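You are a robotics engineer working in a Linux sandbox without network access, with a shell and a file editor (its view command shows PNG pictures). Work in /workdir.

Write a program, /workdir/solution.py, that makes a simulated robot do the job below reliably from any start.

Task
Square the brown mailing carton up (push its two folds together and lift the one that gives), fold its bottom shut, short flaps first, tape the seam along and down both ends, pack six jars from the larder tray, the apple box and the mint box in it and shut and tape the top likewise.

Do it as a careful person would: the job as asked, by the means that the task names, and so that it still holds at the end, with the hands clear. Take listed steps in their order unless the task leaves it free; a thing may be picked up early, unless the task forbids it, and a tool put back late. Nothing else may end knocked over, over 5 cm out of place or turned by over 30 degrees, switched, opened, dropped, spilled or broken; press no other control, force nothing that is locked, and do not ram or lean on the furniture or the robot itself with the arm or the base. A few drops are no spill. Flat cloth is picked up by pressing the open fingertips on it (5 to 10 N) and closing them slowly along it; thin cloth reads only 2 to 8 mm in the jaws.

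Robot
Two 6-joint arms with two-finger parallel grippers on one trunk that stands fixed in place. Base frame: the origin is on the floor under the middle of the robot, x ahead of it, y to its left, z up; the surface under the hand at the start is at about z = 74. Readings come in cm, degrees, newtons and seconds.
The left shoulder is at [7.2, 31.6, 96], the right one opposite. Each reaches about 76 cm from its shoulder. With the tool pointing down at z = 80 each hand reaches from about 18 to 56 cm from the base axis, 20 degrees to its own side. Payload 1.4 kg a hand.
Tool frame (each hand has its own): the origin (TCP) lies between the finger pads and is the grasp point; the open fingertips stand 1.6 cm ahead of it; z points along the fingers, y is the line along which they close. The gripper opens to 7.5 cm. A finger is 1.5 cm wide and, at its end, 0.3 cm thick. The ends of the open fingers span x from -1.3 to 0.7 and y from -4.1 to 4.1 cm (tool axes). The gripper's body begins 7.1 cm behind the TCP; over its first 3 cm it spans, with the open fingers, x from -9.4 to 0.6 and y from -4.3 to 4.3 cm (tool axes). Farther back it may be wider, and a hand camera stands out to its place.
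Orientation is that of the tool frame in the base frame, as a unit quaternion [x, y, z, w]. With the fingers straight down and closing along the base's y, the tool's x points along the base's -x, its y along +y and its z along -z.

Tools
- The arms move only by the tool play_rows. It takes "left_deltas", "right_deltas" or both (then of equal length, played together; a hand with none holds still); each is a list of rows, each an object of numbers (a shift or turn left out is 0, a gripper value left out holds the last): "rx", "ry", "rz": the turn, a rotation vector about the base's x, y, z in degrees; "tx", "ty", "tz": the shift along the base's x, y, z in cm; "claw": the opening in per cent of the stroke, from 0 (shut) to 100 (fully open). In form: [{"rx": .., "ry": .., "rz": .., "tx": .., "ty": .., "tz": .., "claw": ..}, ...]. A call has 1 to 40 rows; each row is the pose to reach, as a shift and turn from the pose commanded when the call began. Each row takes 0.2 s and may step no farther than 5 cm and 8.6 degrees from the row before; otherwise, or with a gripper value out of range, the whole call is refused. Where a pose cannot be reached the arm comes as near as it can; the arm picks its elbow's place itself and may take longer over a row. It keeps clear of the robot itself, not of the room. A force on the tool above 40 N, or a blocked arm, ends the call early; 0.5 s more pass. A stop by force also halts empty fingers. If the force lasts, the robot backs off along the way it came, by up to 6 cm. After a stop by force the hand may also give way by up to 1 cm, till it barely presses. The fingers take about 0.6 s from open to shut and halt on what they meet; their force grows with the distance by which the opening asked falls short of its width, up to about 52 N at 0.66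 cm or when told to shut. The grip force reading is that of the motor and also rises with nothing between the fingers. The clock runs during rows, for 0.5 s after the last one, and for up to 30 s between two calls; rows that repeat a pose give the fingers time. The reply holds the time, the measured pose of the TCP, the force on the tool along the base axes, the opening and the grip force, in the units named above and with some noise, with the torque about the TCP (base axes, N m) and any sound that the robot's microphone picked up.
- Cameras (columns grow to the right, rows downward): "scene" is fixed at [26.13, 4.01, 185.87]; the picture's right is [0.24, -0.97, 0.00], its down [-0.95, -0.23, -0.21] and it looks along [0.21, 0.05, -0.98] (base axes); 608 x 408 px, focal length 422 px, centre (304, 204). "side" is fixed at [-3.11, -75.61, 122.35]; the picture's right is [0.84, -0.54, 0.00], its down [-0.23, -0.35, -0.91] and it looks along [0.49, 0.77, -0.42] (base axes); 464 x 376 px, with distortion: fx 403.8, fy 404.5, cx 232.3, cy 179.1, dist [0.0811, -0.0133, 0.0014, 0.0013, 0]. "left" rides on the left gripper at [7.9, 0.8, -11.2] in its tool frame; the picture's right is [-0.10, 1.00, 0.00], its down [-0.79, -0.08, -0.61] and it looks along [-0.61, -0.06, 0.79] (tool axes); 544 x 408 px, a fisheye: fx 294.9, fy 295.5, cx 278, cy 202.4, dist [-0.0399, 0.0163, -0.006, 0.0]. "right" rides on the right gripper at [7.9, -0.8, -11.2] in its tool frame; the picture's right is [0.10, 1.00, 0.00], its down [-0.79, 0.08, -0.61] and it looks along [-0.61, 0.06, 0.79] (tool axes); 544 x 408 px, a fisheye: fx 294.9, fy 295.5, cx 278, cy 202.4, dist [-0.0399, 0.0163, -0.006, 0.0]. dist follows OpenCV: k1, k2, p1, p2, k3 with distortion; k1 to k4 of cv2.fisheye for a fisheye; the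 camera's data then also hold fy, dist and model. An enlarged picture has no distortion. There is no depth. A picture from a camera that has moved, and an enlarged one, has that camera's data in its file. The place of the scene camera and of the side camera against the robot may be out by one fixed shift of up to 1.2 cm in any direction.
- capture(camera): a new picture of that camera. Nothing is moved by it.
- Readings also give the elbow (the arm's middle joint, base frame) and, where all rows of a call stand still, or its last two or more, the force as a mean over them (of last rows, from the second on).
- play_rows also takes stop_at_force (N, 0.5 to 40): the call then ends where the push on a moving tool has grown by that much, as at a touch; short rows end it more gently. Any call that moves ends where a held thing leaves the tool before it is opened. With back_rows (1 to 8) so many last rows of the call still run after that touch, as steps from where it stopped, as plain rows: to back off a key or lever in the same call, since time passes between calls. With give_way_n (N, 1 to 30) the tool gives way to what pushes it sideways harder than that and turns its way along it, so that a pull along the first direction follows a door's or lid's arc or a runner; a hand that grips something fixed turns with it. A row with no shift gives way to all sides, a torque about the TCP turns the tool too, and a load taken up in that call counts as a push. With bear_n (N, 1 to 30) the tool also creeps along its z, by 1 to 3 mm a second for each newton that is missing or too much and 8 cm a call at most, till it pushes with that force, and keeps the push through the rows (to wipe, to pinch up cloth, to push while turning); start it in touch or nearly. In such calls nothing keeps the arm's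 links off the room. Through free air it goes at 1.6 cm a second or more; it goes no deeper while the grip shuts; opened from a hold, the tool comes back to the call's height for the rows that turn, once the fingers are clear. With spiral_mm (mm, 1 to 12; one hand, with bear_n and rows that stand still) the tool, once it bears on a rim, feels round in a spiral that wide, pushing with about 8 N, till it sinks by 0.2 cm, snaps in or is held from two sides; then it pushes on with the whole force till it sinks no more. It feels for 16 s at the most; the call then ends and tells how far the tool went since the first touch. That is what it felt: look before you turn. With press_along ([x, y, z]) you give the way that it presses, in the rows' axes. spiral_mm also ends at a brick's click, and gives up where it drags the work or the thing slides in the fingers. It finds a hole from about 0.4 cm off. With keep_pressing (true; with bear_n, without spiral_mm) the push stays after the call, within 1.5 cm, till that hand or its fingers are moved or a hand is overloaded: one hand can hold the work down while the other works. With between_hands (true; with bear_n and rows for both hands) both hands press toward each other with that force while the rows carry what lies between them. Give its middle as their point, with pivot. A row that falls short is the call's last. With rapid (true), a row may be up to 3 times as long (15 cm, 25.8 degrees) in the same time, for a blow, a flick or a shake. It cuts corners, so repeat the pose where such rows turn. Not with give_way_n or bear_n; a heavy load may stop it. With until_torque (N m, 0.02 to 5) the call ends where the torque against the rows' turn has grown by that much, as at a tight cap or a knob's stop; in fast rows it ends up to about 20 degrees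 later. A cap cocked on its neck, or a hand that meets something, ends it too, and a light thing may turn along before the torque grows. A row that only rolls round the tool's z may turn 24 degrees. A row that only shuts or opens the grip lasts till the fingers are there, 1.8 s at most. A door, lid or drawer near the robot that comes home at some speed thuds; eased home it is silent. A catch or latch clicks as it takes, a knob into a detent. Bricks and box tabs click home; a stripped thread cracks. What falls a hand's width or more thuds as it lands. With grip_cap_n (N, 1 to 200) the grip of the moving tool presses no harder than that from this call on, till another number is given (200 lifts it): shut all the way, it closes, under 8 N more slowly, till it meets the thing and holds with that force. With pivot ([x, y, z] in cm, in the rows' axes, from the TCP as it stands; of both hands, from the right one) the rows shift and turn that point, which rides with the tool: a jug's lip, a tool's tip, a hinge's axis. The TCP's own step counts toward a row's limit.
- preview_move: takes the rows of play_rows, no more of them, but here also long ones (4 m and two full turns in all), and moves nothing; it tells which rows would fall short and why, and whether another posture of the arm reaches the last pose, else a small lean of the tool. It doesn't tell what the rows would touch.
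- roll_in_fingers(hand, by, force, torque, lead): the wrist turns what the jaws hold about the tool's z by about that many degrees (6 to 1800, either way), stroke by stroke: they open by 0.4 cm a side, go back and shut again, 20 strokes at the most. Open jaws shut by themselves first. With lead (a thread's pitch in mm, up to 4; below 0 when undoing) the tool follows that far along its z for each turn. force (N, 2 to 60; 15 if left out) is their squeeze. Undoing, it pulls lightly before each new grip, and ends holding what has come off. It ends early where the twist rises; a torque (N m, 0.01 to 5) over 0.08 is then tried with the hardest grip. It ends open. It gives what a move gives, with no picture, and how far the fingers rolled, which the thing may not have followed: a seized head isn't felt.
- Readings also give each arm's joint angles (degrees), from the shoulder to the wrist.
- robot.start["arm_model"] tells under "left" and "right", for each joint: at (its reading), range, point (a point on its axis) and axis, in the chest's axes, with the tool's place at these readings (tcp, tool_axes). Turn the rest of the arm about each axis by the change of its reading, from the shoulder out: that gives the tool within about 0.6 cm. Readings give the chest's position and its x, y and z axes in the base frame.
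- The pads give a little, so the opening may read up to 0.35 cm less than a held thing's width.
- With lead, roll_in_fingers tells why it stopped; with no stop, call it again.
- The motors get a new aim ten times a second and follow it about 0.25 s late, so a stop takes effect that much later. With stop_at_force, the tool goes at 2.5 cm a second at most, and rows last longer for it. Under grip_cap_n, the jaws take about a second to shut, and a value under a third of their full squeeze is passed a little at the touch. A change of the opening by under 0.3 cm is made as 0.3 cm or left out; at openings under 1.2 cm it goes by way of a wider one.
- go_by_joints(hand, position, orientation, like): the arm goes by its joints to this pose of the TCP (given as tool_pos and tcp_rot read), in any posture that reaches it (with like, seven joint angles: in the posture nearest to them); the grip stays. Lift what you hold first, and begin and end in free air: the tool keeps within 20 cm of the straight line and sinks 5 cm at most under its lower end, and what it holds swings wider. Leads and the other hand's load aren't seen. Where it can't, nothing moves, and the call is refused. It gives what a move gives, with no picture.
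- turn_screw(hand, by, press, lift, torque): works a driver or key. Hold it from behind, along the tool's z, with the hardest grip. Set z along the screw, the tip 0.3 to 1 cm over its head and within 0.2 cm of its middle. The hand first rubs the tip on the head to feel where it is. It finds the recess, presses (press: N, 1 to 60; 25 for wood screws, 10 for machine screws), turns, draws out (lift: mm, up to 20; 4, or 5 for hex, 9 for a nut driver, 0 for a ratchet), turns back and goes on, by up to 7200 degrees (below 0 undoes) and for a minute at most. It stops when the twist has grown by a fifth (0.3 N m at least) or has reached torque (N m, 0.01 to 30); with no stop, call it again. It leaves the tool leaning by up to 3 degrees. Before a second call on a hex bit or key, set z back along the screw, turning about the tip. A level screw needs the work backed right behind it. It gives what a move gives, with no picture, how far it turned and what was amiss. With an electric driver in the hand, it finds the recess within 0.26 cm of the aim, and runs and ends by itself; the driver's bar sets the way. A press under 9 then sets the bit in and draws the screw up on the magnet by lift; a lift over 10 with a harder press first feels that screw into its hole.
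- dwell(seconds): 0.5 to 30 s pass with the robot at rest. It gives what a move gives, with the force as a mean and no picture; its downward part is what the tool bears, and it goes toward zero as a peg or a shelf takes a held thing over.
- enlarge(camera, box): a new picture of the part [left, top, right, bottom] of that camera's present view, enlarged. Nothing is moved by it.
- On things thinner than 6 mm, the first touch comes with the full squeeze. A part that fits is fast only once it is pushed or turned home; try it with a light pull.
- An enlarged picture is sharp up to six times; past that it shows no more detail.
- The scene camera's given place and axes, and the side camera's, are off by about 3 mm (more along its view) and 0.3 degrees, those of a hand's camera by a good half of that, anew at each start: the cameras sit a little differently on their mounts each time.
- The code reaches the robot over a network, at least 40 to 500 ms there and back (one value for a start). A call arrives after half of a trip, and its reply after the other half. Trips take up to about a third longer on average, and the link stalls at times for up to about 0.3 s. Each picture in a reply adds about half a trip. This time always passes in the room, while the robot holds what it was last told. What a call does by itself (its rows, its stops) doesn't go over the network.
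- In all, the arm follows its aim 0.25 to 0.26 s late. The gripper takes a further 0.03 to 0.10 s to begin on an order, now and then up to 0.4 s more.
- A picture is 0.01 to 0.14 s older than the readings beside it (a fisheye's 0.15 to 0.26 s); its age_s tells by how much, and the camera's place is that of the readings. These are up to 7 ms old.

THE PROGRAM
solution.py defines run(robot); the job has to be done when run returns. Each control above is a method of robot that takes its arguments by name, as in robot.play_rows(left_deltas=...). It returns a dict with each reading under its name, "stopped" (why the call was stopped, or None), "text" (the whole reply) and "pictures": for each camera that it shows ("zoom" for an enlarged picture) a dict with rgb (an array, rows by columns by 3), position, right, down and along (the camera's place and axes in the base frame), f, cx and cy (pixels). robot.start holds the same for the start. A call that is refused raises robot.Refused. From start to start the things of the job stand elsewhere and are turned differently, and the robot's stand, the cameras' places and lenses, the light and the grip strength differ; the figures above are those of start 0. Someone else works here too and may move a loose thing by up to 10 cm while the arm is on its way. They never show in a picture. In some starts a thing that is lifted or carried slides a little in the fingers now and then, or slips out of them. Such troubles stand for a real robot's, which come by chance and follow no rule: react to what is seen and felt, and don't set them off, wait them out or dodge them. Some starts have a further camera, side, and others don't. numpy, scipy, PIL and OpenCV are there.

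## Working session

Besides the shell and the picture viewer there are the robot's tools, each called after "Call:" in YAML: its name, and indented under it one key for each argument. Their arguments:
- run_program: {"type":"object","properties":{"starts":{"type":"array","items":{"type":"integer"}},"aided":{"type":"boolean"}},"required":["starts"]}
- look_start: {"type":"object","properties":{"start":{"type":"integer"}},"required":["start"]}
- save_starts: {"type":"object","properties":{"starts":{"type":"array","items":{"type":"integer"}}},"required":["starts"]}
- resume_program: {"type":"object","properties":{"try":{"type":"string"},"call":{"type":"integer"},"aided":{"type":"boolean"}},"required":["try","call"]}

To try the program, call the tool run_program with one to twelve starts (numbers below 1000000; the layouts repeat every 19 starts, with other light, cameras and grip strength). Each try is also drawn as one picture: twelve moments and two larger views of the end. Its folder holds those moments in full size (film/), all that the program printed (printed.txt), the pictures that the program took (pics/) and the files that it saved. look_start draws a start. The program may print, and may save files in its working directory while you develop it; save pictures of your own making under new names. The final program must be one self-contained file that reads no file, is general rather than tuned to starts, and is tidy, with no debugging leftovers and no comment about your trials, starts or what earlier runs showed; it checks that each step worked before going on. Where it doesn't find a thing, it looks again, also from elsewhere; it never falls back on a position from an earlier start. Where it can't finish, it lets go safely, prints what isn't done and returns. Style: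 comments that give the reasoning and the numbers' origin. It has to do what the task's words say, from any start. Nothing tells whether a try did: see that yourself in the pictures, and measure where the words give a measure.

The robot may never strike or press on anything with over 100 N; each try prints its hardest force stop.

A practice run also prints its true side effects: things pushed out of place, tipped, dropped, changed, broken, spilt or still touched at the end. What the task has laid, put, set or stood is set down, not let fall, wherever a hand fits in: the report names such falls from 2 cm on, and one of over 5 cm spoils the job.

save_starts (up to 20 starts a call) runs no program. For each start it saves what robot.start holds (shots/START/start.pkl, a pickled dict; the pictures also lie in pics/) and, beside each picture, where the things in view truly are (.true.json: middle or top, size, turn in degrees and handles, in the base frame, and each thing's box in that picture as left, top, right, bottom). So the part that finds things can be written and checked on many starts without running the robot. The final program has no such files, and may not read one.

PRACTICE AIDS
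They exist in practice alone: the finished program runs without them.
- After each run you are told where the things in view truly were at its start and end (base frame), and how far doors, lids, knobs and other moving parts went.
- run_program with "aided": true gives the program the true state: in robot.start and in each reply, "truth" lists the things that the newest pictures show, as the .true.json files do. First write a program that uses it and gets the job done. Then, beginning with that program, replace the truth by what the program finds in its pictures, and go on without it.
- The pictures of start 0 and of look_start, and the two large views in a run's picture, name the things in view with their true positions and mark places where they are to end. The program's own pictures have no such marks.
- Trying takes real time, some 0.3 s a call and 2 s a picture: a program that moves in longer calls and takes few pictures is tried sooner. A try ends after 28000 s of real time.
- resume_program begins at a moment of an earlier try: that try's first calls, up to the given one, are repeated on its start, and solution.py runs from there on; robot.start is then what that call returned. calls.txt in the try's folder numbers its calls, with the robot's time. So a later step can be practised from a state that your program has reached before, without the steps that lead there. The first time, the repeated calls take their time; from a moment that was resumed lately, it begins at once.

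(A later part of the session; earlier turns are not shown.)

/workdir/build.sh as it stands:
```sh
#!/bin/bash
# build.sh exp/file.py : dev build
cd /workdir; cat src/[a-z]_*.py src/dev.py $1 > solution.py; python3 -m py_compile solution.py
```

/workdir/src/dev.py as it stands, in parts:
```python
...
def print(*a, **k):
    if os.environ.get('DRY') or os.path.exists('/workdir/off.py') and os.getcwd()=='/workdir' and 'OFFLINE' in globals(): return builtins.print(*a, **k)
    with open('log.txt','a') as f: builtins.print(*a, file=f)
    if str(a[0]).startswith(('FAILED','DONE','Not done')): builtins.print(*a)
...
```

```bash
cd /workdir && cat > final.sh <<'EOF'
#!/bin/bash
# final.sh [out] : the tidy build, without the development notes
cd /workdir; out=${1:-solution.py}
cat src/[a-i]_*.py | grep -v '\.note(' > $out; python3 -m py_compile $out && (python3 -m pyflakes $out 2>/dev/null; wc -l $out)
EOF
chmod +x final.sh; ./final.sh final_preview.py; head -20 final_preview.py; cat src/g_strip.py; python3 -c "import pyflakes; print(pyflakes.__version__)"
```

```text
2775 final_preview.py
import collections
import contextlib
import functools
import itertools
import math
import re

import cv2
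import numpy as np
from scipy import ndimage, optimize, spatial
from scipy.spatial.transform import Rotation

TABLE = 74.0
EX, EY, EZ = np.eye(3)
SIDES = ("left", "right")

# The carton, outside: long and short walls, their height, and the flaps (half a short wall).
LONG, WIDE, DEEP, FLAP, CARD = 22.0, 15.0, 9.6, 7.5, 0.35
FLAT_LONG, FLAT_WIDE = LONG + WIDE + 0.1, DEEP + 2 * FLAP + 0.2



# -------------------------------------------------------------------- taping

def gun_start(height):
    """Where the gun is brought to hang: beyond the far end, its roller a hand's width over the bench."""
    return -19, 7 - height, -15


class Strip:
    """One strip of tape: up the far end, along the seam and down the near end, where tilting the gun back cuts it.

    The tape takes from 3 N on, and is heard coming off the roll. A push would make the roller jump at the corners,
    so it is lifted round them.
    """
    END = HALF_LONG + CARD / 2 + ROLLER_RADIUS
    DOWN = -4.5     # just short of the end walls' middle: a strip that crosses it snaps, and a new one starts

    def __init__(self, rig, carton):
        self.rig, self.frame, self.height = rig, carton.pose, carton.height
        self.stop, self.fix, self.harder = (*gun_start(self.height), 0, 0), np.zeros(3), 1.0
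        rig.right.contact, rig.right.held, rig.heard = TAPE_GRIP.inv()(ROLLER), placed(TAPE_GRIP.inv(), Gun.balls), ""

    def miss(self):
        """From the roller to where it should be."""
        arm = self.rig.right
        return vec(self.stop[0], 0, self.stop[1] + self.height + 0.25) - self.frame.inv()(arm.at(arm.contact))

    def go(self, *stops, step=0.8):
        """Each stop: the roller's x and height over the lid, the gun's pitch, and the push along x and z. Tells what was heard."""
        rows, before = [], len(self.rig.heard)
        for goal in stops:
            change = np.abs(np.subtract(goal, self.stop))
            n = math.ceil(max(math.hypot(*change[:2]) / step, change[2] / 4, change[3:].max() / 2, 0.1))
            for x, z, pitch, along, up in np.linspace(self.stop, goal, n + 1)[1:]:
                gun = self.frame @ gun_at(self.height, x, z, pitch).shifted(self.fix)
                rows.append((gun @ TAPE_GRIP, 0, self.harder * self.frame.R @ vec(along, 0, up)))
            self.stop = goal
        self.rig.play(dict(right=rows + rows[-1:]))
        Bench.note(self, "roller", self.stop[:2], self.miss())
        return self.rig.heard[before:]

    def settle(self, keep):
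        """Friction leaves the roller, 18 cm from the fingers, up to a centimetre off: aim that much further."""
        for _ in range(3):
            if np.abs(self.miss()).max() < 0.45:
                break
            self.fix += 0.8 * self.miss()
            self.go(self.stop)
        self.fix *= keep

    def lay(self, *stops, first=False):
        """Rolls on under pressure; where no tape comes off, goes over it again harder. Tells whether the strip goes on."""
        back, before = self.stop, len(self.rig.heard)
        for _ in range(3):
            self.go(*stops)
            if first:
                self.rig.heard = self.rig.heard.rpartition("snap")[2]
            if "snap" in self.rig.heard or np.abs(self.miss()).max() > 2:
                break
            if "rip" in self.rig.heard[before:]:
                return True
            self.harder += 0.2
            self.go(back)
        return False

    def begin(self):
        end = self.END
        self.go((-end - 1, self.DOWN, -10, 0, 0), step=1.5)
        self.settle(EY)
        if not self.lay((-end, self.DOWN, -10, 6.5, 0), (-end, -3.2, -7.5, 6.5, 0.7), first=True):
            return False
        # Pressed on the wall the roller reads 0.45 cm too deep; more than that, and the lid begins further on.
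        self.frame = self.frame @ Pose(np.clip(-0.7 * (self.miss()[0] + 0.45), -0.4, 0.6) * EX)
        self.go((-end, -0.9, -3, 6.5, 0.7))
        self.go((-12.7, -0.7, -3, 0.5, 0), (-12.7, 1, -1, 0.5, 0), (-11.8, 1.7, 0, 0, 0), (-10.2, 1.7, 0, 0, 0))
        self.settle(EX + EY)
        self.go((-10.2, 1.2, 0, 0, -8))
        self.fix[0] = 0
        return bool(np.abs(self.miss()).max() < 2) and self.lay((-3, 1.2, 5, 0.5, -8))

    def end(self):
        end = self.END
        if not (self.lay((4, 1.2, 12, 0.5, -8)) and self.lay((8, 1.2, 25, 0.5, -8), (10.1, 1.2, 36, 0.3, -7.5))):
            return False
        # On the lid the roller reads 0.35 cm low; any more or less is an error of height that holds for the corner too.
        self.frame = self.frame.shifted(np.clip(0.35 - self.miss()[2], -0.7, 0.7) * EZ)
        self.go(*[(*stop, 0, 0) for stop in ROUND_CORNER])
        self.settle(EY + EZ)
        self.harder = 1.0
        self.go((end, -1.3, 50, -6, 0))
        self.fix[2] = 0
        if not self.lay((end, -3.4, 52, -6, -0.5)):
            return False
        # The blade meets the tape at a pitch of 35 to 45 degrees.
        sounds = (self.go((end, self.DOWN, pitch, -5.5, 0)) for pitch in (53, 44, 36, 28))
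        return any(heard.rfind("snap") > heard.rfind("rip") for heard in sounds)

    def let_up(self):
        """Takes the roller off the carton, wherever the strip has ended."""
        x, z, pitch = self.stop[:3]
        if z < 0:
            self.go((math.copysign(13.2, x), z, pitch, 0, 0), (math.copysign(16, x), z, min(pitch, 30), 0, 0))
        else:
            self.go((x, z + 0.5, pitch, 0, 0), (x, z + 6, min(pitch, 30), 0, 0))

    def leave(self):
        self.go((self.stop[0], 6, self.stop[2], 0, 0), (-6, 8, 0, 0, 0), step=2)Traceback (most recent call last):
  File "<string>", line 1, in <module>
    import pyflakes; print(pyflakes.__version__)
    ^^^^^^^^^^^^^^^
ModuleNotFoundError: No module named 'pyflakes'
```

```bash
cd /workdir && cat src/c_things.py; cat mis.sh log.sh
```

```text
# Jars and boxes have their origin in the middle of their top; the gun has it at the front of its handle, x toward the roller.
JAR_RADIUS, JAR_HEIGHT, LID_HEIGHT, TRAY_FLOOR = 2.5, 6.6, 1.3, 0.4
BOX = vec(5.6, 3.4, 7.2)
GUN_Z, HUB, ROLL_RADIUS, ROLLER, ROLLER_RADIUS = 2.9, vec(5.9, 2.5, 0), 5.35, vec(16.45, -3.4, 0), 1.2


def prism(corners, low, high):
    return np.array([(*corner, z) for z in (low, high) for corner in corners])


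def drum(middle, radius, low, high):
    return prism(ring(np.zeros(3), radius, 28, 0)[:, :2], low, high) + middle


def brick(low, high):
    return np.array(list(itertools.product(*(np.linspace(a, b, 3) for a, b in zip(low, high)))))


LID_SOLIDS = [drum((0, 0, 0), JAR_RADIUS - 0.1, -LID_HEIGHT, 0)]
JAR_SOLIDS = [drum((0, 0, 0), JAR_RADIUS - 0.1, -JAR_HEIGHT + 0.2, 0)]
BOX_SOLIDS = [brick(BOX * (-0.5, -0.5, -1), BOX * (0.5, 0.5, 0))]
LABEL_SOLIDS = [brick((-2.3, -1.7, -4.5), (2.3, 1.7, -1.6))]
HANDLE = np.vstack([brick((-13, -1.1, -0.8), (0, 1.1, 0.8)), brick((-13, -0.6, -1.3), (0, 0.6, 1.3))])
GUN_SOLIDS = [drum(HUB, 3.75, 2.4, 2.5), HANDLE]
# The gun from its side plate up: plate, hub, roll, the tape on its way, roller, handle, and the hub's other face.
GUN_PARTS = [("grey", prism([(-1.7, 3.6), (-1.7, -1.5), (16.5, -4.3), (17.2, -3.2), (15, -1), (7.5, 3.6)], -GUN_Z, -2.6)),
             ("red", drum(HUB, 3.75, -2.5, -2.4)), ("gold", drum(HUB, ROLL_RADIUS, -2.4, 2.4)),
             ("gold", prism([(11, 4.3), (15.3, -4), (16.4, -4.6)], -2.4, 2.4)), ("gold", drum(ROLLER, ROLLER_RADIUS, -2.4, 2.4)),
             ("red", HANDLE), ("red", GUN_SOLIDS[0])]


def tints(view):
    """Red over green and green over blue, as logarithms and counted from the colour that the bench has in this camera."""
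    c = blur(log_colours(view.rgb), 0.7)
    return c[..., 0] - c[..., 1] - view.wood[0], c[..., 1] - c[..., 2] - view.wood[1]


def wood_tint(colours):
    c = log_colours(colours).reshape(-1, 3)
    return np.median(c[:, :2] - c[:, 1:], axis=0)


def likeness(view, colour):
    """From 0 to 1. Against the wood, grey reads (-0.2, -0.35), green (-0.5, 0.1), lids and tape (0.2, 0.45),
    and red (0.7, -0.25), or as little as (0.15, -0.3) where it mirrors the lamp."""
    a, b = tints(view)
    margins = {"red": (1.5 * (a - b - 0.35), 1.5 * (a + 0.03)), "green": (1.5 * (-0.25 - a), b + 0.22),
               "gold": (1.3 * (b - 0.2), 0.3 - a + b), "grey": (-0.17 - b, 0.05 - a)}[colour]
    return np.clip(0.5 + 2.5 * np.minimum(*margins), 0, 1)


def colour_image(view, colours, near):
    """The likeness to any of these colours; with "label" among them, gaps as wide as a label (3.3 cm) are filled in."""
    image = np.max([likeness(view, c) for c in colours if c != "label"], axis=0)
    if "label" in colours:
        image = cv2.morphologyEx(image, cv2.MORPH_CLOSE, disc(min(1.9 * cm_in_pixels(view, near), 40)))
    return image


def silhouette(view, balls, grow=0.0):
    """The pixels that these balls cover."""
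    mask = np.zeros(view.rgb.shape[:2], np.uint8)
    for ball in balls:
        if (ball[:3] - view.pose.p) @ view.pose.R[:, 2] > 1:
            middle = np.clip(view.pixel(ball[:3]), -4000, 4000).round().astype(int)
            cv2.circle(mask, tuple(map(int, middle)), int((ball[3] + grow) * cm_in_pixels(view, ball[:3])), 1, -1)
    return mask > 0


def uncovered(view, things):
    return ~silhouette(view, np.vstack([np.zeros((0, 4))] + [thing.shape() for thing in things]), 0.4)


def outline(view, points, n=48):
    """Evenly spread pixels on the outline of a convex solid, with the outward directions."""
    hull = cv2.convexHull(view.pixel(points).astype(np.float32))[:, 0]
    edges = np.roll(hull, -1, 0) - hull
    lengths = np.linalg.norm(edges, axis=1) + 1e-6
    ends = np.cumsum(lengths)
    along = (np.arange(n) + 0.5) / n * ends[-1]
    k = np.searchsorted(ends, along)
    way = edges[k] / lengths[k, None]
    return hull[k] + way * (along - ends[k] + lengths[k])[:, None], way[:, ::-1] * (1, -1)


def cm_in_pixels(view, point):
    return view.f[0] / ((point - view.pose.p) @ view.pose.R[:, 2] if not view.model else np.linalg.norm(point - view.pose.p))


def outline_score(view, image, solids, pose, reach):
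    """How much more of a colour lies just inside than just outside the solids' outlines (1 at best).
    What is out of the picture counts only a little against it."""
    px, out = (np.vstack(v) for v in zip(*(outline(view, pose(solid)) for solid in solids)))
    steps = reach * cm_in_pixels(view, pose.p) * vec(-1, -0.6, -0.25, 0.25, 0.6, 1)
    at = px + steps[:, None, None] * out
    values = ndimage.map_coordinates(image, [at[..., 1], at[..., 0]], order=1, cval=np.nan)
    found = values[:3].mean(0) - values[3:].mean(0)
    return np.nansum(found) / (0.3 * len(found) + 0.7 * np.isfinite(found).sum())


def nudged(pose, v):
    """The pose moved over the bench by v[:2] and turned by v[2] tenths of a radian."""
    return pose.shifted(vec(v[0], v[1], 0)).turned(EZ, 5.73 * v[2]) if len(v) > 2 else pose.shifted(vec(*v, 0))


def climb(score, pose, step, freedoms=3):
    """The best pose near this one, and its score."""
    first = np.vstack([np.zeros(freedoms), step * np.eye(freedoms)])
    best = optimize.minimize(lambda v: -score(nudged(pose, v)), first[0], method="Nelder-Mead",
                             options=dict(initial_simplex=first, xatol=0.04 * step, fatol=1e-3))
    return nudged(pose, best.x), -best.fun


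def blobs(view, image, z, middle, half, radius):
    """Places at a height where a colour fills a disc of this radius, the fullest first."""
    res = 0.25
    pts = grid(Pose((*middle[:2], z)), (-half, half), (-half, half), res)
    ahead = (pts - view.pose.p) @ view.pose.R[:, 2] > 1
    flat = pick(image, view.pixel(pts)) * ahead
    kernel = disc(radius / res).astype(np.float32)
    filled = blur(cv2.filter2D(flat, -1, kernel / kernel.sum()), 3)
    found = []
    while filled.max() > 0.45 and len(found) < 24:
        k = np.unravel_index(filled.argmax(), filled.shape)
        found.append(pts[k])
        filled[np.linalg.norm(pts - pts[k], axis=-1) < max(2 * radius, 3.5)] = 0
    return found


class Rest:
    """One way in which a thing can rest, by its axes and the height of its middle, and what it then looks like.

    parts are (weight, colours, solids); the first one's colours fill a disc of the given radius round the point blob.
    It looks the same after a turn by period degrees (0 if it is round), and is believed from the score least on.
    """

    def __init__(self, R, middle, height, parts, blob, radius, period, least):
        self.pose, self.middle, self.parts, self.blob = tip_at(height * EZ, R, middle), middle, parts, vec(*blob)
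        self.radius, self.period, self.least = radius, period, least

    def guesses(self, point, eye):
        if not self.period:
            return [tip_at(point, self.pose.R, self.blob)]
        # A blob may also be of a side, which shows nearer to the camera.
        away = unit(vec(*(point - eye)[:2], 0)) * self.pose(self.blob)[2]
        return [tip_at(point + d * away, rot(EZ, yaw) @ self.pose.R, self.blob) for d in (0, 0.2, 0.4) for yaw in range(0, self.period, 8)]

    def sightings(self, view, near, half, floor=TABLE, others=(), last=(), possible=lambda point: True):
        """(score, pose) wherever a view shows such a thing at a possible point within half cm of a place, other things
        aside; the best first. At a pose where it was last seen, less of it has to show."""
        shown = uncovered(view, others)
        images = [colour_image(view, colours, near) * shown for _, colours, _ in self.parts]

        def score(reach, pose):
            return sum(w * outline_score(view, image, solids, pose, reach) for (w, _, solids), image in zip(self.parts, images))

        wide, fine, freedoms = functools.partial(score, 1.0), functools.partial(score, 0.35), 3 if self.period else 2
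        guesses = [g for point in filter(possible, blobs(view, images[0], floor + self.pose(self.blob)[2], near, half, self.radius))
                   for g in sorted(self.guesses(point, view.pose.p), key=wide)[-3:]]
        fits, kept = [climb(fine, climb(wide, g, 0.7, freedoms)[0], 0.25, freedoms)[::-1] for g in [*guesses, *last]], []
        for found, pose in sorted(fits, key=lambda f: -f[0]):
            least = self.least * (0.7 if any(change(pose, p) < 2 for p in last) else 1)
            if found > least and all(np.linalg.norm(pose(self.middle) - p(self.middle)) > 3 for _, p in kept):
                kept.append((found, pose))
        return kept


LYING_FLAT = math.cos(math.radians(20))
ON_ROLL = [rot(EY, pitch) @ rot(EX, -90) for pitch in (-20.6, 49.3)]     # with the handle's end down, and with the roller down


class Askew:
    """Any way for the gun to rest other than on its plate: on its roll, on its hub, or leaning on something."""
    COLOURS = ("grey", "red", "gold")
    CORNERS = np.vstack([solid for _, solid in GUN_PARTS])
    period = 360

    def __init__(self, R):
        self.pose = Pose((0, 0, -(self.CORNERS @ R[2]).min()), R)

    def borne_out(self, view, images, pose):
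        """Draws the parts over each other: the area (square cm) that has the right colour, less that which has not."""
        parts = GUN_PARTS if pose.inv()(view.pose.p)[2] > 0 else GUN_PARTS[::-1]
        hulls = [cv2.convexHull(np.clip(view.pixel(pose(solid)), 0, images.shape[1::-1]).round().astype(np.int32)) for _, solid in parts]
        left, top, width, height = cv2.boundingRect(np.vstack(hulls))
        seen = images[top:top + height, left:left + width]
        drawn = np.zeros((height, width, 3), np.float32)
        for (colour, _), hull in zip(parts, hulls):
            cv2.fillConvexPoly(drawn, hull - (left, top), [float(c == colour) for c in self.COLOURS])
        return np.vdot(seen, drawn[:seen.shape[0], :seen.shape[1]]) / cm_in_pixels(view, pose(HUB)) ** 2

    def sightings(self, view, near, half, floor, others, last, possible):
        """As for a Rest. One picture tells no height, so the lowest corner is taken to touch the floor."""
        shown = uncovered(view, others)
        likes = np.dstack([likeness(view, colour) for colour in self.COLOURS]) * shown[..., None]
        # The plate may mirror the wood, and glare on the tape looks grey: neither counts much against a pose.
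        grey, red, gold = np.moveaxis(likes, -1, 0)
        images = np.float32(np.dstack([0.8 * grey - 0.1, 2 * red - 1, 2 * np.maximum(gold, 0.25 * grey) - 1]) * shown[..., None])

        def landed(point, R):
            """The gun with its hub seen at this point."""
            sight = point - view.pose.p
            return tip_at(point + sight / sight[2] * (floor - ((self.CORNERS - HUB) @ R[2]).min() - point[2]), R, HUB)

        def score(pose):
            """Even where it leans on something, its hub is hardly higher than on its roll."""
            return self.borne_out(view, images, pose) - 6 * max(pose(HUB)[2] - floor - ROLL_RADIUS - 1, 0)

        def fitted(pose):
            def moved(v):
                return landed(pose(HUB) + vec(*v[:2], 0), from_rotvec(8 * v[2:]) @ pose.R)
            found = optimize.minimize(lambda v: -score(moved(v)), np.zeros(5), method="Nelder-Mead",
                                      options=dict(initial_simplex=np.eye(6, 5, -1), xatol=0.08, fatol=0.2))
            return moved(found.x)

        turns = [rot(EZ, yaw) @ rot(EY, pitch) @ rot(EX, roll)
                 for yaw in range(0, 360, 15) for pitch in (-25, 0, 25, 50) for roll in range(0, 360, 30)]
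        points = [] if last else filter(possible, blobs(view, likes[..., 1:].max(-1), floor + 5, near, half, 3))
        guesses = sorted((landed(point, R) for point in points for R in turns), key=score)[-16:]
        fits = [climb(score, pose, 0.5)[0] for pose in last] + [fitted(fitted(guess)) for guess in guesses]
        if not fits:
            return []
        # Unless something props it up, it stands exactly on its roll.
        pose = max(fits, key=score)
        on_roll = max((climb(score, landed(pose(HUB), rot(EZ, heading(pose.R[:, 0])) @ R), 0.7)[0] for R in ON_ROLL), key=score)
        pose = on_roll if score(on_roll) > 0.85 * score(pose) else pose
        Bench.note(None, "askew", round(score(pose)), pose(HUB).round(1), pose.R[2].round(2))
        # Seen edge on and with glare on the tape, the gun still makes 40 square cm; no other thing makes more than 10.
        return [(score(pose), pose)] if score(pose) > 25 and pose.R[2, 2] < LYING_FLAT else []


def gun_sits_right(view, gun):
    """Whether the dark ring round the held gun's hub shows where it should; half a centimetre there is one at the roller."""
    dark = np.minimum(cv2.morphologyEx(blur(log_colours(view.rgb.max(-1)), 1.0), cv2.MORPH_BLACKHAT, disc(7)), 0.8)
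    circle, shift = ring(vec(5.8, 2.75, 2.17), 3.85, 72, 0)[:, :3], np.zeros(3)
    for half, pitch, soft in ((1.2, 0.15, 4), (0.2, 0.04, 1)):
        shifts = shift + lattice(-half * np.ones(3), half * np.ones(3), pitch)[:, :3]
        scores = pick(blur(dark, soft), view.pixel(gun(circle + shifts[:, None]))).mean(1)
        shift = shifts[scores.argmax()]
    Bench.note(None, "hub", shift, float(scores.max()))
    return scores.max() > 0.28 and np.linalg.norm(shift) < 0.5


def find_bench_edges(bench):
    """The x of the bench's front edge and the y of its right end: the floor is greyer than the wood."""
    wood = tints(bench)[1] > -0.14
    edges = []
    for axis, band in ((0, np.abs(bench.points[..., 1]) < 45), (1, np.abs(bench.points[..., 0] - 55) < 14)):
        votes = np.where(band & bench.seen, np.where(wood, 1.0, -1.0), 0.0).sum(1 - axis)
        edges.append(np.take(bench.points, np.argmax(np.cumsum(votes)), axis)[0, axis])
    return edges
#!/bin/bash
for d in runs/$1_*; do echo "== $(basename $d)"; grep "MISHAP\|FAILED\|thud\|blocked\|strip False\|LIMIT.* room -[0-9][0-9]\|passed its\|leant.*[0-9][0-9] N\|Traceback" $d/log.txt | sed 's/play_rows STOPPED: stopped in//; s/  */ /g' | cut -c1-${2:-90} | awk '{k=$0; sub(/^ ?\[[0-9]+\] ([0-9]+s )?/,"",k); if(k!=p)print; p=k}' | head -${3:-12}; done
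#!/bin/bash
# log.sh run [from-regex] [n]
grep -v "^CHECK\|^corner\| fits " runs/$1/log.txt | sed 's/array(//g; s/play_rows STOPPED: stopped in//; s/np.float64//g; s/the force on the tool //; s/ F \[.*//; s/  */ /g; s/\[ /[/g; s/ \]/]/g; s/None/_/g' | cut -c1-${4:-160} | sed -n "/${2:-=====}/,\$p" | head -${3:-150}
```

```bash
cd /workdir && ./build.sh exp/all.py && tail -3 solution.py && rm -rf src_bak_0830 && cp -r src src_bak_0830 && df -h . | tail -1
```

```text
def run(robot):
    resume(robot,99)
/dev/vda        252G  9.1G   73G  12% /
```

Call:
run_program:
  starts: [230,231,232,233,234,235,236,237,238,239,240,241]

```text
start 230: the program ran to its end; ended at 999 s after 494 calls; force stops 0; side effects: none; picture: runs/090_start230/film.png
truly, at the start (base frame, cm): brown mailing carton middle [42.4, 0.3, 74.2], turned -110.0 degrees; jar middle [57.4, 30.7, 77.7], turned -90.0 degrees; brown mailing carton inside top [38.4, 1.7, 81.8], turned -110.0 degrees; jar middle [57.4, 22.3, 77.7], turned -81.0 degrees; jar middle [49.5, 30.7, 77.7], turned -81.0 degrees; jar middle [49.5, 22.3, 77.7], turned -99.0 degrees; jar middle [41.6, 30.7, 77.7], turned -99.0 degrees; jar middle [41.6, 22.3, 77.7], turned -90.0 degrees; apple box middle [43.8, -51.8, 77.6], turned -102.0 degrees; mint box middle [56.1, -49.3, 77.6], turned -58.0 degrees; brown mailing carton back bottom flap middle [29.1, -10.8, 75.1], turned to 0.0 degrees (shut 90.0, open 0.0); brown mailing carton right bottom flap middle [28.2, -14.2, 74.4], turned to -0.0 degrees (shut 90.0, open 0.0); brown mailing carton back wall middle [37.1, -13.8, 75.1], turned to 178.0 degrees (shut 90.0, open 0.0); brown mailing carton right wall middle [35.9, -17.1, 74.4], turned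 to 2.0 degrees (shut 90.0, open 0.0); brown mailing carton front bottom flap middle [34.3, 3.3, 74.2], turned to 0.0 degrees (shut 90.0, open 0.0); brown mailing carton left bottom flap middle [35.9, 6.4, 74.8], turned to 0.0 degrees (shut 90.0, open 0.0)
truly, at the end (base frame, cm): brown mailing carton middle [46.0, 2.8, 79.0], turned -50.0 degrees; jar middle [33.7, -1.7, 78.0], turned -41.0 degrees; brown mailing carton inside top [40.1, -2.2, 74.8], turned -50.0 degrees; jar middle [34.5, 3.7, 78.0], turned -159.0 degrees; jar middle [40.7, 4.1, 78.0], turned -120.0 degrees; jar middle [39.7, -1.4, 77.6], turned -125.0 degrees; jar middle [44.6, -0.4, 77.8], turned -102.0 degrees; jar middle [37.7, -5.9, 77.8], turned 55.0 degrees; apple box middle [47.2, -6.5, 78.3], turned -47.0 degrees; mint box middle [41.8, -10.3, 78.3], turned -101.0 degrees; larder tray middle [49.5, 26.5, 74.7], turned -90.0 degrees; red tape gun middle [52.8, -31.5, 76.9], turned 16.0 degrees; brown mailing carton back wall middle [34.3, -7.2, 79.0], turned to 90.5 degrees (shut 90.0, open 0.0); brown mailing carton left wall middle [32.9, 6.3, 79.0], turned to 89.5 degrees (shut 90.0, open 0.0); brown mailing carton back top flap middle [37.2, -4.8, 83.8], turned to 90.3 degrees (shut 90.0, open 0.0); brown mailing carton right top flap middle [44.9, -7.9, 83.4], turned to 90.0 degrees (shut 90.0, open 0.0)
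truly, parts that move: brown mailing carton back bottom flap turns from 90 (shut) to 0 (open) degrees: 0 at the start, -11.1 to 90.3 on the way, 90 at the end; brown mailing carton right bottom flap turns from 90 (shut) to 0 (open) degrees: -0 at the start, -0 to 108.8 on the way, 89.7 at the end; brown mailing carton back wall turns from 90 (shut) to 0 (open) degrees: 178 at the start, 45 to 178 on the way, 90.5 at the end; brown mailing carton right wall turns from 90 (shut) to 0 (open) degrees: 2 at the start, 2 to 135 on the way, 89.5 at the end; brown mailing carton front bottom flap turns from 90 (shut) to 0 (open) degrees: 0 at the start, 0 to 90.3 on the way, 90 at the end; brown mailing carton left bottom flap turns from 90 (shut) to 0 (open) degrees: 0 at the start, 0 to 100.9 on the way, 89.7 at the end; brown mailing carton right top flap turns from 90 (shut) to 0 (open) degrees: -0 at the start, -0 to 100.9 on the way, 90 at the end; brown mailing carton back top flap turns from 90 (shut) to 0 (open) degrees: 0 at the start, -1.4 to 90.3 on the way, 90.3 at the end
DONE up to 18

start 231: the program ran to its end; ended at 1078 s after 499 calls; force stops 0; side effects: none; picture: runs/090_start231/film.png
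truly, at the start (base frame, cm): brown mailing carton middle [42.4, 1.3, 74.2], turned -78.0 degrees; jar middle [57.4, 30.7, 77.7], turned -90.0 degrees; brown mailing carton inside top [38.3, 0.4, 81.8], turned -78.0 degrees; jar middle [49.5, 22.3, 77.7], turned -99.0 degrees; jar middle [41.6, 22.3, 77.7], turned -90.0 degrees; jar middle [41.6, 30.7, 77.7], turned -99.0 degrees; jar middle [57.4, 22.3, 77.7], turned -81.0 degrees; jar middle [49.5, 30.7, 77.7], turned -81.0 degrees; apple box middle [48.5, -47.3, 77.6], turned -69.0 degrees; mint box middle [56.0, -47.6, 77.6], turned -59.0 degrees; brown mailing carton front bottom flap middle [34.0, -0.5, 74.2], turned to 0.0 degrees (shut 90.0, open 0.0); brown mailing carton left bottom flap middle [33.6, 3.1, 74.8], turned to 0.0 degrees (shut 90.0, open 0.0); brown mailing carton back bottom flap middle [37.0, -15.2, 75.1], turned to 0.0 degrees (shut 90.0, open 0.0); brown mailing carton right bottom flap middle [38.0, -18.5, 74.4], turned to -0.0 degrees (shut 90.0, open 0.0); brown mailing carton left wall middle [41.7, 4.7, 74.8], turned to 2.0 degrees (shut 90.0, open 0.0); brown mailing carton back wall middle [45.4, -13.4, 75.1], turned to 178.0 degrees (shut 90.0, open 0.0)
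truly, at the end (base frame, cm): brown mailing carton middle [45.2, 4.9, 79.0], turned -45.0 degrees; jar middle [33.7, -0.5, 78.0], turned -34.0 degrees; brown mailing carton inside top [39.8, -0.5, 74.8], turned -45.0 degrees; jar middle [33.6, 4.5, 78.0], turned -154.0 degrees; jar middle [40.0, 5.4, 78.0], turned -113.0 degrees; jar middle [39.3, -0.3, 77.6], turned -120.0 degrees; jar middle [44.1, 1.2, 77.8], turned 147.0 degrees; jar middle [37.5, -5.0, 77.8], turned -162.0 degrees; apple box middle [47.3, -4.2, 78.3], turned -41.0 degrees; mint box middle [42.2, -8.4, 78.3], turned -96.0 degrees; red tape gun middle [51.3, -31.8, 76.9], turned 13.0 degrees; larder tray middle [49.5, 26.5, 74.7], turned -90.0 degrees; brown mailing carton back wall middle [34.7, -6.3, 79.0], turned to 91.7 degrees (shut 90.0, open 0.0); brown mailing carton left wall middle [32.0, 7.2, 79.0], turned to 88.3 degrees (shut 90.0, open 0.0); brown mailing carton back top flap middle [37.4, -3.6, 83.8], turned to 90.3 degrees (shut 90.0, open 0.0); brown mailing carton left top flap middle [34.8, 4.6, 83.4], turned to 90.0 degrees (shut 90.0, open 0.0)
truly, parts that move: brown mailing carton front bottom flap turns from 90 (shut) to 0 (open) degrees: 0 at the start, -0.1 to 90.3 on the way, 90 at the end; brown mailing carton left bottom flap turns from 90 (shut) to 0 (open) degrees: 0 at the start, 0 to 101.2 on the way, 89.7 at the end; brown mailing carton back bottom flap turns from 90 (shut) to 0 (open) degrees: 0 at the start, -11.9 to 90.3 on the way, 90 at the end; brown mailing carton right bottom flap turns from 90 (shut) to 0 (open) degrees: -0 at the start, -0 to 107 on the way, 89.7 at the end; brown mailing carton left wall turns from 90 (shut) to 0 (open) degrees: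 2 at the start, 2 to 135 on the way, 88.3 at the end; brown mailing carton back wall turns from 90 (shut) to 0 (open) degrees: 178 at the start, 45 to 178 on the way, 91.7 at the end; brown mailing carton right wall turns from 90 (shut) to 0 (open) degrees: 2 at the start, 2 to 135 on the way, 88.3 at the end; brown mailing carton right top flap turns from 90 (shut) to 0 (open) degrees: -0 at the start, -0 to 100.7 on the way, 90 at the end
DONE up to 18

start 232: the program ran to its end; ended at 1057 s after 517 calls; force stops 0; side effects: none; picture: runs/090_start232/film.png
truly, at the start (base frame, cm): brown mailing carton middle [46.8, -1.4, 74.2], turned -110.0 degrees; jar middle [54.5, 17.3, 77.7], turned -99.0 degrees; brown mailing carton inside top [42.8, 0.0, 81.8], turned -110.0 degrees; jar middle [54.5, 25.7, 77.7], turned -81.0 degrees; jar middle [62.4, 17.3, 77.7], turned -81.0 degrees; jar middle [62.4, 25.7, 77.7], turned -90.0 degrees; jar middle [46.6, 25.7, 77.7], turned -99.0 degrees; jar middle [46.6, 17.3, 77.7], turned -90.0 degrees; apple box middle [48.8, -52.2, 77.6], turned -100.0 degrees; mint box middle [63.3, -55.7, 77.6], turned -74.0 degrees; brown mailing carton back bottom flap middle [33.6, -12.6, 75.1], turned to 0.0 degrees (shut 90.0, open 0.0); brown mailing carton right bottom flap middle [32.7, -16.0, 74.4], turned to -0.0 degrees (shut 90.0, open 0.0); brown mailing carton back wall middle [41.7, -15.5, 75.1], turned to 178.0 degrees (shut 90.0, open 0.0); brown mailing carton right wall middle [40.5, -18.9, 74.4], turned to 2.0 degrees (shut 90.0, open 0.0); brown mailing carton front bottom flap middle [38.7, 1.5, 74.2], turned to 0.0 degrees (shut 90.0, open 0.0); brown mailing carton left bottom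 flap middle [40.2, 4.7, 74.8], turned to 0.0 degrees (shut 90.0, open 0.0)
truly, at the end (base frame, cm): brown mailing carton middle [45.2, 1.0, 79.0], turned -50.0 degrees; jar middle [33.5, -3.7, 78.0], turned -39.0 degrees; brown mailing carton inside top [39.4, -3.9, 74.8], turned -50.0 degrees; jar middle [34.0, 1.4, 78.0], turned -160.0 degrees; jar middle [40.5, 1.7, 78.0], turned 76.0 degrees; jar middle [39.1, -3.8, 77.6], turned -50.0 degrees; jar middle [44.0, -2.5, 77.9], turned 139.0 degrees; jar middle [36.8, -8.3, 77.8], turned -45.0 degrees; apple box middle [46.5, -8.3, 78.3], turned -47.0 degrees; mint box middle [41.0, -12.3, 78.3], turned -101.0 degrees; red tape gun middle [55.7, -35.6, 76.9], turned -8.0 degrees; brown mailing carton back wall middle [33.9, -9.3, 79.0], turned to 92.6 degrees (shut 90.0, open 0.0); brown mailing carton back top flap middle [36.8, -6.9, 83.8], turned to 90.3 degrees (shut 90.0, open 0.0); brown mailing carton right top flap middle [44.2, -9.9, 83.4], turned to 90.0 degrees (shut 90.0, open 0.0); brown mailing carton right wall middle [46.7, -12.7, 79.0], turned to 87.4 degrees (shut 90.0, open 0.0); larder tray middle [54.5, 21.5, 74.7], turned -90.0 degrees
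truly, parts that move: brown mailing carton back bottom flap turns from 90 (shut) to 0 (open) degrees: 0 at the start, -10.4 to 90.3 on the way, 90 at the end; brown mailing carton right bottom flap turns from 90 (shut) to 0 (open) degrees: -0 at the start, -0 to 111.8 on the way, 89.7 at the end; brown mailing carton back wall turns from 90 (shut) to 0 (open) degrees: 178 at the start, 45 to 178 on the way, 92.6 at the end; brown mailing carton right wall turns from 90 (shut) to 0 (open) degrees: 2 at the start, 2 to 135 on the way, 87.4 at the end; brown mailing carton front bottom flap turns from 90 (shut) to 0 (open) degrees: 0 at the start, -1.5 to 90.3 on the way, 90 at the end; brown mailing carton left bottom flap turns from 90 (shut) to 0 (open) degrees: 0 at the start, 0 to 105.3 on the way, 89.7 at the end; brown mailing carton right top flap turns from 90 (shut) to 0 (open) degrees: -0 at the start, -0 to 101 on the way, 90 at the end; brown mailing carton back top flap turns from 90 (shut) to 0 (open) degrees: 0 at the start, -1.3 to 90.3 on the way, 90.3 at the end
DONE up to 18

start 233: the program ran to its end; ended at 1024 s after 516 calls; force stops 0; side effects: none; picture: runs/090_start233/film.png
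truly, at the start (base frame, cm): jar middle [62.4, 45.7, 77.7], turned -90.0 degrees; brown mailing carton inside top [45.4, 19.0, 81.8], turned -90.0 degrees; jar middle [54.5, 45.7, 77.7], turned -81.0 degrees; jar middle [46.6, 45.7, 77.7], turned -99.0 degrees; jar middle [54.5, 37.3, 77.7], turned -99.0 degrees; jar middle [46.6, 37.3, 77.7], turned -90.0 degrees; jar middle [62.4, 37.3, 77.7], turned -81.0 degrees; apple box middle [47.6, -33.5, 77.6], turned -109.0 degrees; mint box middle [61.1, -35.3, 77.6], turned -93.0 degrees; brown mailing carton back bottom flap middle [40.9, 4.0, 75.1], turned to 0.0 degrees (shut 90.0, open 0.0); brown mailing carton right bottom flap middle [41.3, 0.5, 74.4], turned to -0.0 degrees (shut 90.0, open 0.0); brown mailing carton left bottom flap middle [41.4, 22.5, 74.8], turned to 0.0 degrees (shut 90.0, open 0.0); brown mailing carton back wall middle [49.6, 4.0, 75.1], turned to 178.0 degrees (shut 90.0, open 0.0); brown mailing carton right wall middle [49.6, 0.5, 74.4], turned to 2.0 degrees (shut 90.0, open 0.0); brown mailing carton front bottom flap middle [41.0, 19.0, 74.2], turned to 0.0 degrees (shut 90.0, open 0.0); brown mailing carton left wall middle [49.6, 22.5, 74.8], turned to 2.0 degrees (shut 90.0, open 0.0)
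truly, at the end (base frame, cm): brown mailing carton middle [46.0, 4.2, 79.0], turned -46.0 degrees; jar middle [34.3, -1.5, 78.0], turned -38.0 degrees; brown mailing carton inside top [40.5, -1.1, 74.8], turned -46.0 degrees; jar middle [34.8, 4.5, 78.0], turned -156.0 degrees; jar middle [41.2, 4.8, 78.0], turned -102.0 degrees; jar middle [40.5, -0.8, 77.6], turned -30.0 degrees; jar middle [45.4, 0.7, 77.9], turned 144.0 degrees; jar middle [38.3, -5.5, 77.8], turned -41.0 degrees; apple box middle [47.7, -5.0, 78.3], turned -43.0 degrees; mint box middle [42.9, -9.4, 78.3], turned -97.0 degrees; larder tray middle [54.5, 41.5, 74.7], turned -90.0 degrees; brown mailing carton left wall middle [33.0, 6.8, 79.0], turned to 87.4 degrees (shut 90.0, open 0.0); brown mailing carton left top flap middle [35.7, 4.1, 83.4], turned to 90.0 degrees (shut 90.0, open 0.0); brown mailing carton back wall middle [35.4, -6.8, 79.0], turned to 92.6 degrees (shut 90.0, open 0.0); brown mailing carton back top flap middle [38.1, -4.2, 83.8], turned to 90.3 degrees (shut 90.0, open 0.0); brown mailing carton right top flap middle [45.7, -6.8, 83.4], turned to 90.0 degrees (shut 90.0, open 0.0)
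truly, parts that move: brown mailing carton back bottom flap turns from 90 (shut) to 0 (open) degrees: 0 at the start, -11.9 to 90.3 on the way, 90 at the end; brown mailing carton right bottom flap turns from 90 (shut) to 0 (open) degrees: -0 at the start, -0 to 108 on the way, 89.7 at the end; brown mailing carton left bottom flap turns from 90 (shut) to 0 (open) degrees: 0 at the start, 0 to 104.1 on the way, 89.7 at the end; brown mailing carton back wall turns from 90 (shut) to 0 (open) degrees: 178 at the start, 45 to 178 on the way, 92.6 at the end; brown mailing carton right wall turns from 90 (shut) to 0 (open) degrees: 2 at the start, 2 to 135 on the way, 87.4 at the end; brown mailing carton front bottom flap turns from 90 (shut) to 0 (open) degrees: 0 at the start, -1.4 to 90.3 on the way, 90 at the end; brown mailing carton left wall turns from 90 (shut) to 0 (open) degrees: 2 at the start, 2 to 100.2 on the way, 87.4 at the end; brown mailing carton left top flap turns from 90 (shut) to 0 (open) degrees: 0 at the start, 0 to 99.8 on the way, 90 at the end
DONE up to 18

start 234: the program ran to its end; ended at 1041 s after 484 calls; force stops 0; side effects: none; picture: runs/090_start234/film.png
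truly, at the start (base frame, cm): brown mailing carton middle [42.8, -9.6, 74.2], turned -96.0 degrees; jar middle [49.5, 25.7, 77.7], turned -81.0 degrees; brown mailing carton inside top [38.6, -9.1, 81.9], turned -96.0 degrees; jar middle [49.5, 17.3, 77.7], turned -99.0 degrees; jar middle [57.4, 17.3, 77.7], turned -81.0 degrees; jar middle [41.6, 17.3, 77.7], turned -90.0 degrees; jar middle [41.6, 25.7, 77.7], turned -99.0 degrees; jar middle [57.4, 25.7, 77.7], turned -90.0 degrees; apple box middle [43.9, -52.3, 77.6], turned -83.0 degrees; mint box middle [55.2, -54.7, 77.6], turned -69.0 degrees; brown mailing carton back bottom flap middle [32.6, -23.5, 75.1], turned to 0.0 degrees (shut 90.0, open 0.0); brown mailing carton front bottom flap middle [34.2, -8.6, 74.2], turned to 0.0 degrees (shut 90.0, open 0.0); brown mailing carton left bottom flap middle [35.0, -5.2, 74.9], turned to 0.0 degrees (shut 90.0, open 0.0); brown mailing carton right bottom flap middle [32.6, -27.1, 74.4], turned to -0.0 degrees (shut 90.0, open 0.0); brown mailing carton back wall middle [41.1, -24.5, 75.1], turned to 178.0 degrees (shut 90.0, open 0.0); brown mailing carton left wall middle [43.2, -6.1, 74.9], turned to 2.0 degrees (shut 90.0, open 0.0)
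truly, at the end (base frame, cm): brown mailing carton middle [44.0, 0.1, 79.0], turned -53.0 degrees; jar middle [31.7, -3.8, 78.0], turned -53.0 degrees; brown mailing carton inside top [37.9, -4.5, 74.8], turned -53.0 degrees; jar middle [32.8, 1.3, 78.0], turned -158.0 degrees; jar middle [38.8, 1.3, 78.0], turned -104.0 degrees; jar middle [37.5, -4.2, 77.6], turned -148.0 degrees; jar middle [42.5, -3.3, 77.8], turned -113.0 degrees; jar middle [35.0, -8.5, 77.8], turned -39.0 degrees; apple box middle [44.7, -9.3, 78.3], turned 130.0 degrees; mint box middle [39.2, -12.8, 78.3], turned -104.0 degrees; brown mailing carton right top flap middle [42.3, -10.6, 83.4], turned to 90.0 degrees (shut 90.0, open 0.0); brown mailing carton back wall middle [31.9, -9.4, 79.0], turned to 91.6 degrees (shut 90.0, open 0.0); brown mailing carton back top flap middle [35.0, -7.1, 83.8], turned to 90.3 degrees (shut 90.0, open 0.0); brown mailing carton right wall middle [44.7, -13.6, 79.0], turned to 88.4 degrees (shut 90.0, open 0.0); red tape gun middle [56.6, -34.2, 76.9], turned -3.0 degrees; larder tray middle [49.5, 21.5, 74.7], turned -90.0 degrees
truly, parts that move: brown mailing carton back bottom flap turns from 90 (shut) to 0 (open) degrees: 0 at the start, -11.7 to 90.3 on the way, 90 at the end; brown mailing carton front bottom flap turns from 90 (shut) to 0 (open) degrees: 0 at the start, -1.4 to 90.3 on the way, 90 at the end; brown mailing carton left bottom flap turns from 90 (shut) to 0 (open) degrees: 0 at the start, 0 to 106.1 on the way, 89.7 at the end; brown mailing carton right bottom flap turns from 90 (shut) to 0 (open) degrees: -0 at the start, -0 to 109 on the way, 89.7 at the end; brown mailing carton back wall turns from 90 (shut) to 0 (open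) degrees: 178 at the start, 45 to 178 on the way, 91.6 at the end; brown mailing carton left wall turns from 90 (shut) to 0 (open) degrees: 2 at the start, 2 to 103.2 on the way, 88.4 at the end; brown mailing carton right wall turns from 90 (shut) to 0 (open) degrees: 2 at the start, 2 to 135 on the way, 88.4 at the end; brown mailing carton right top flap turns from 90 (shut) to 0 (open) degrees: -0 at the start, -0 to 101.1 on the way, 90 at the end
DONE up to 18

start 235: the program ran to its end; ended at 1219 s after 524 calls; force stops 0; side effects: none; picture: runs/090_start235/film.png
truly, at the start (base frame, cm): brown mailing carton middle [39.5, 2.5, 74.2], turned -101.0 degrees; jar middle [44.5, 22.3, 77.7], turned -99.0 degrees; brown mailing carton inside top [35.4, 3.3, 81.8], turned -101.0 degrees; jar middle [52.4, 22.3, 77.7], turned -81.0 degrees; jar middle [36.6, 22.3, 77.7], turned -90.0 degrees; jar middle [44.5, 30.7, 77.7], turned -81.0 degrees; jar middle [52.4, 30.7, 77.7], turned -90.0 degrees; jar middle [36.6, 30.7, 77.7], turned -99.0 degrees; apple box middle [39.7, -48.3, 77.6], turned -72.0 degrees; mint box middle [51.8, -48.4, 77.6], turned -101.0 degrees; brown mailing carton back bottom flap middle [28.2, -10.6, 75.1], turned to 0.0 degrees (shut 90.0, open 0.0); brown mailing carton right bottom flap middle [27.9, -14.1, 74.4], turned to -0.0 degrees (shut 90.0, open 0.0); brown mailing carton back wall middle [36.7, -12.2, 75.1], turned to 178.0 degrees (shut 90.0, open 0.0); brown mailing carton right wall middle [36.0, -15.7, 74.4], turned to 2.0 degrees (shut 90.0, open 0.0); brown mailing carton front bottom flap middle [31.0, 4.1, 74.2], turned to 0.0 degrees (shut 90.0, open 0.0); brown mailing carton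 left bottom flap middle [32.1, 7.5, 74.8], turned to 0.0 degrees (shut 90.0, open 0.0)
truly, at the end (base frame, cm): brown mailing carton middle [45.6, 2.5, 79.0], turned -45.0 degrees; jar middle [34.0, -3.2, 78.0], turned -36.0 degrees; brown mailing carton inside top [40.1, -2.9, 74.8], turned -45.0 degrees; jar middle [34.4, 2.1, 78.0], turned -156.0 degrees; jar middle [40.2, 2.7, 78.0], turned 169.0 degrees; jar middle [40.1, -2.8, 77.6], turned -120.0 degrees; jar middle [44.9, -0.7, 77.8], turned 101.0 degrees; jar middle [37.9, -7.3, 77.8], turned 4.0 degrees; apple box middle [47.5, -6.7, 78.3], turned 139.0 degrees; mint box middle [42.8, -10.9, 78.3], turned -96.0 degrees; red tape gun middle [46.0, -34.5, 76.9], turned -7.0 degrees; larder tray middle [44.5, 26.5, 74.7], turned -90.0 degrees; brown mailing carton back wall middle [35.1, -8.8, 79.0], turned to 92.6 degrees (shut 90.0, open 0.0); brown mailing carton back top flap middle [37.8, -6.1, 83.8], turned to 90.3 degrees (shut 90.0, open 0.0); brown mailing carton left wall middle [32.5, 4.8, 79.0], turned to 87.4 degrees (shut 90.0, open 0.0); brown mailing carton right top flap middle [45.4, -8.5, 83.4], turned to 90.0 degrees (shut 90.0, open 0.0)
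truly, parts that move: brown mailing carton back bottom flap turns from 90 (shut) to 0 (open) degrees: 0 at the start, -10.6 to 90.3 on the way, 90 at the end; brown mailing carton right bottom flap turns from 90 (shut) to 0 (open) degrees: -0 at the start, -0 to 106.6 on the way, 89.7 at the end; brown mailing carton back wall turns from 90 (shut) to 0 (open) degrees: 178 at the start, 45 to 178 on the way, 92.6 at the end; brown mailing carton right wall turns from 90 (shut) to 0 (open) degrees: 2 at the start, 2 to 135 on the way, 87.4 at the end; brown mailing carton front bottom flap turns from 90 (shut) to 0 (open) degrees: 0 at the start, -1.4 to 90.3 on the way, 90 at the end; brown mailing carton left bottom flap turns from 90 (shut) to 0 (open) degrees: 0 at the start, 0 to 102.4 on the way, 89.7 at the end; brown mailing carton right top flap turns from 90 (shut) to 0 (open) degrees: -0 at the start, -0 to 100.9 on the way, 90 at the end; brown mailing carton back top flap turns from 90 (shut) to 0 (open) degrees: 0 at the start, -1.4 to 90.3 on the way, 90.3 at the end
DONE up to 18

start 236: the program ran to its end; ended at 965 s after 471 calls; force stops 0; side effects: none; picture: runs/090_start236/film.png
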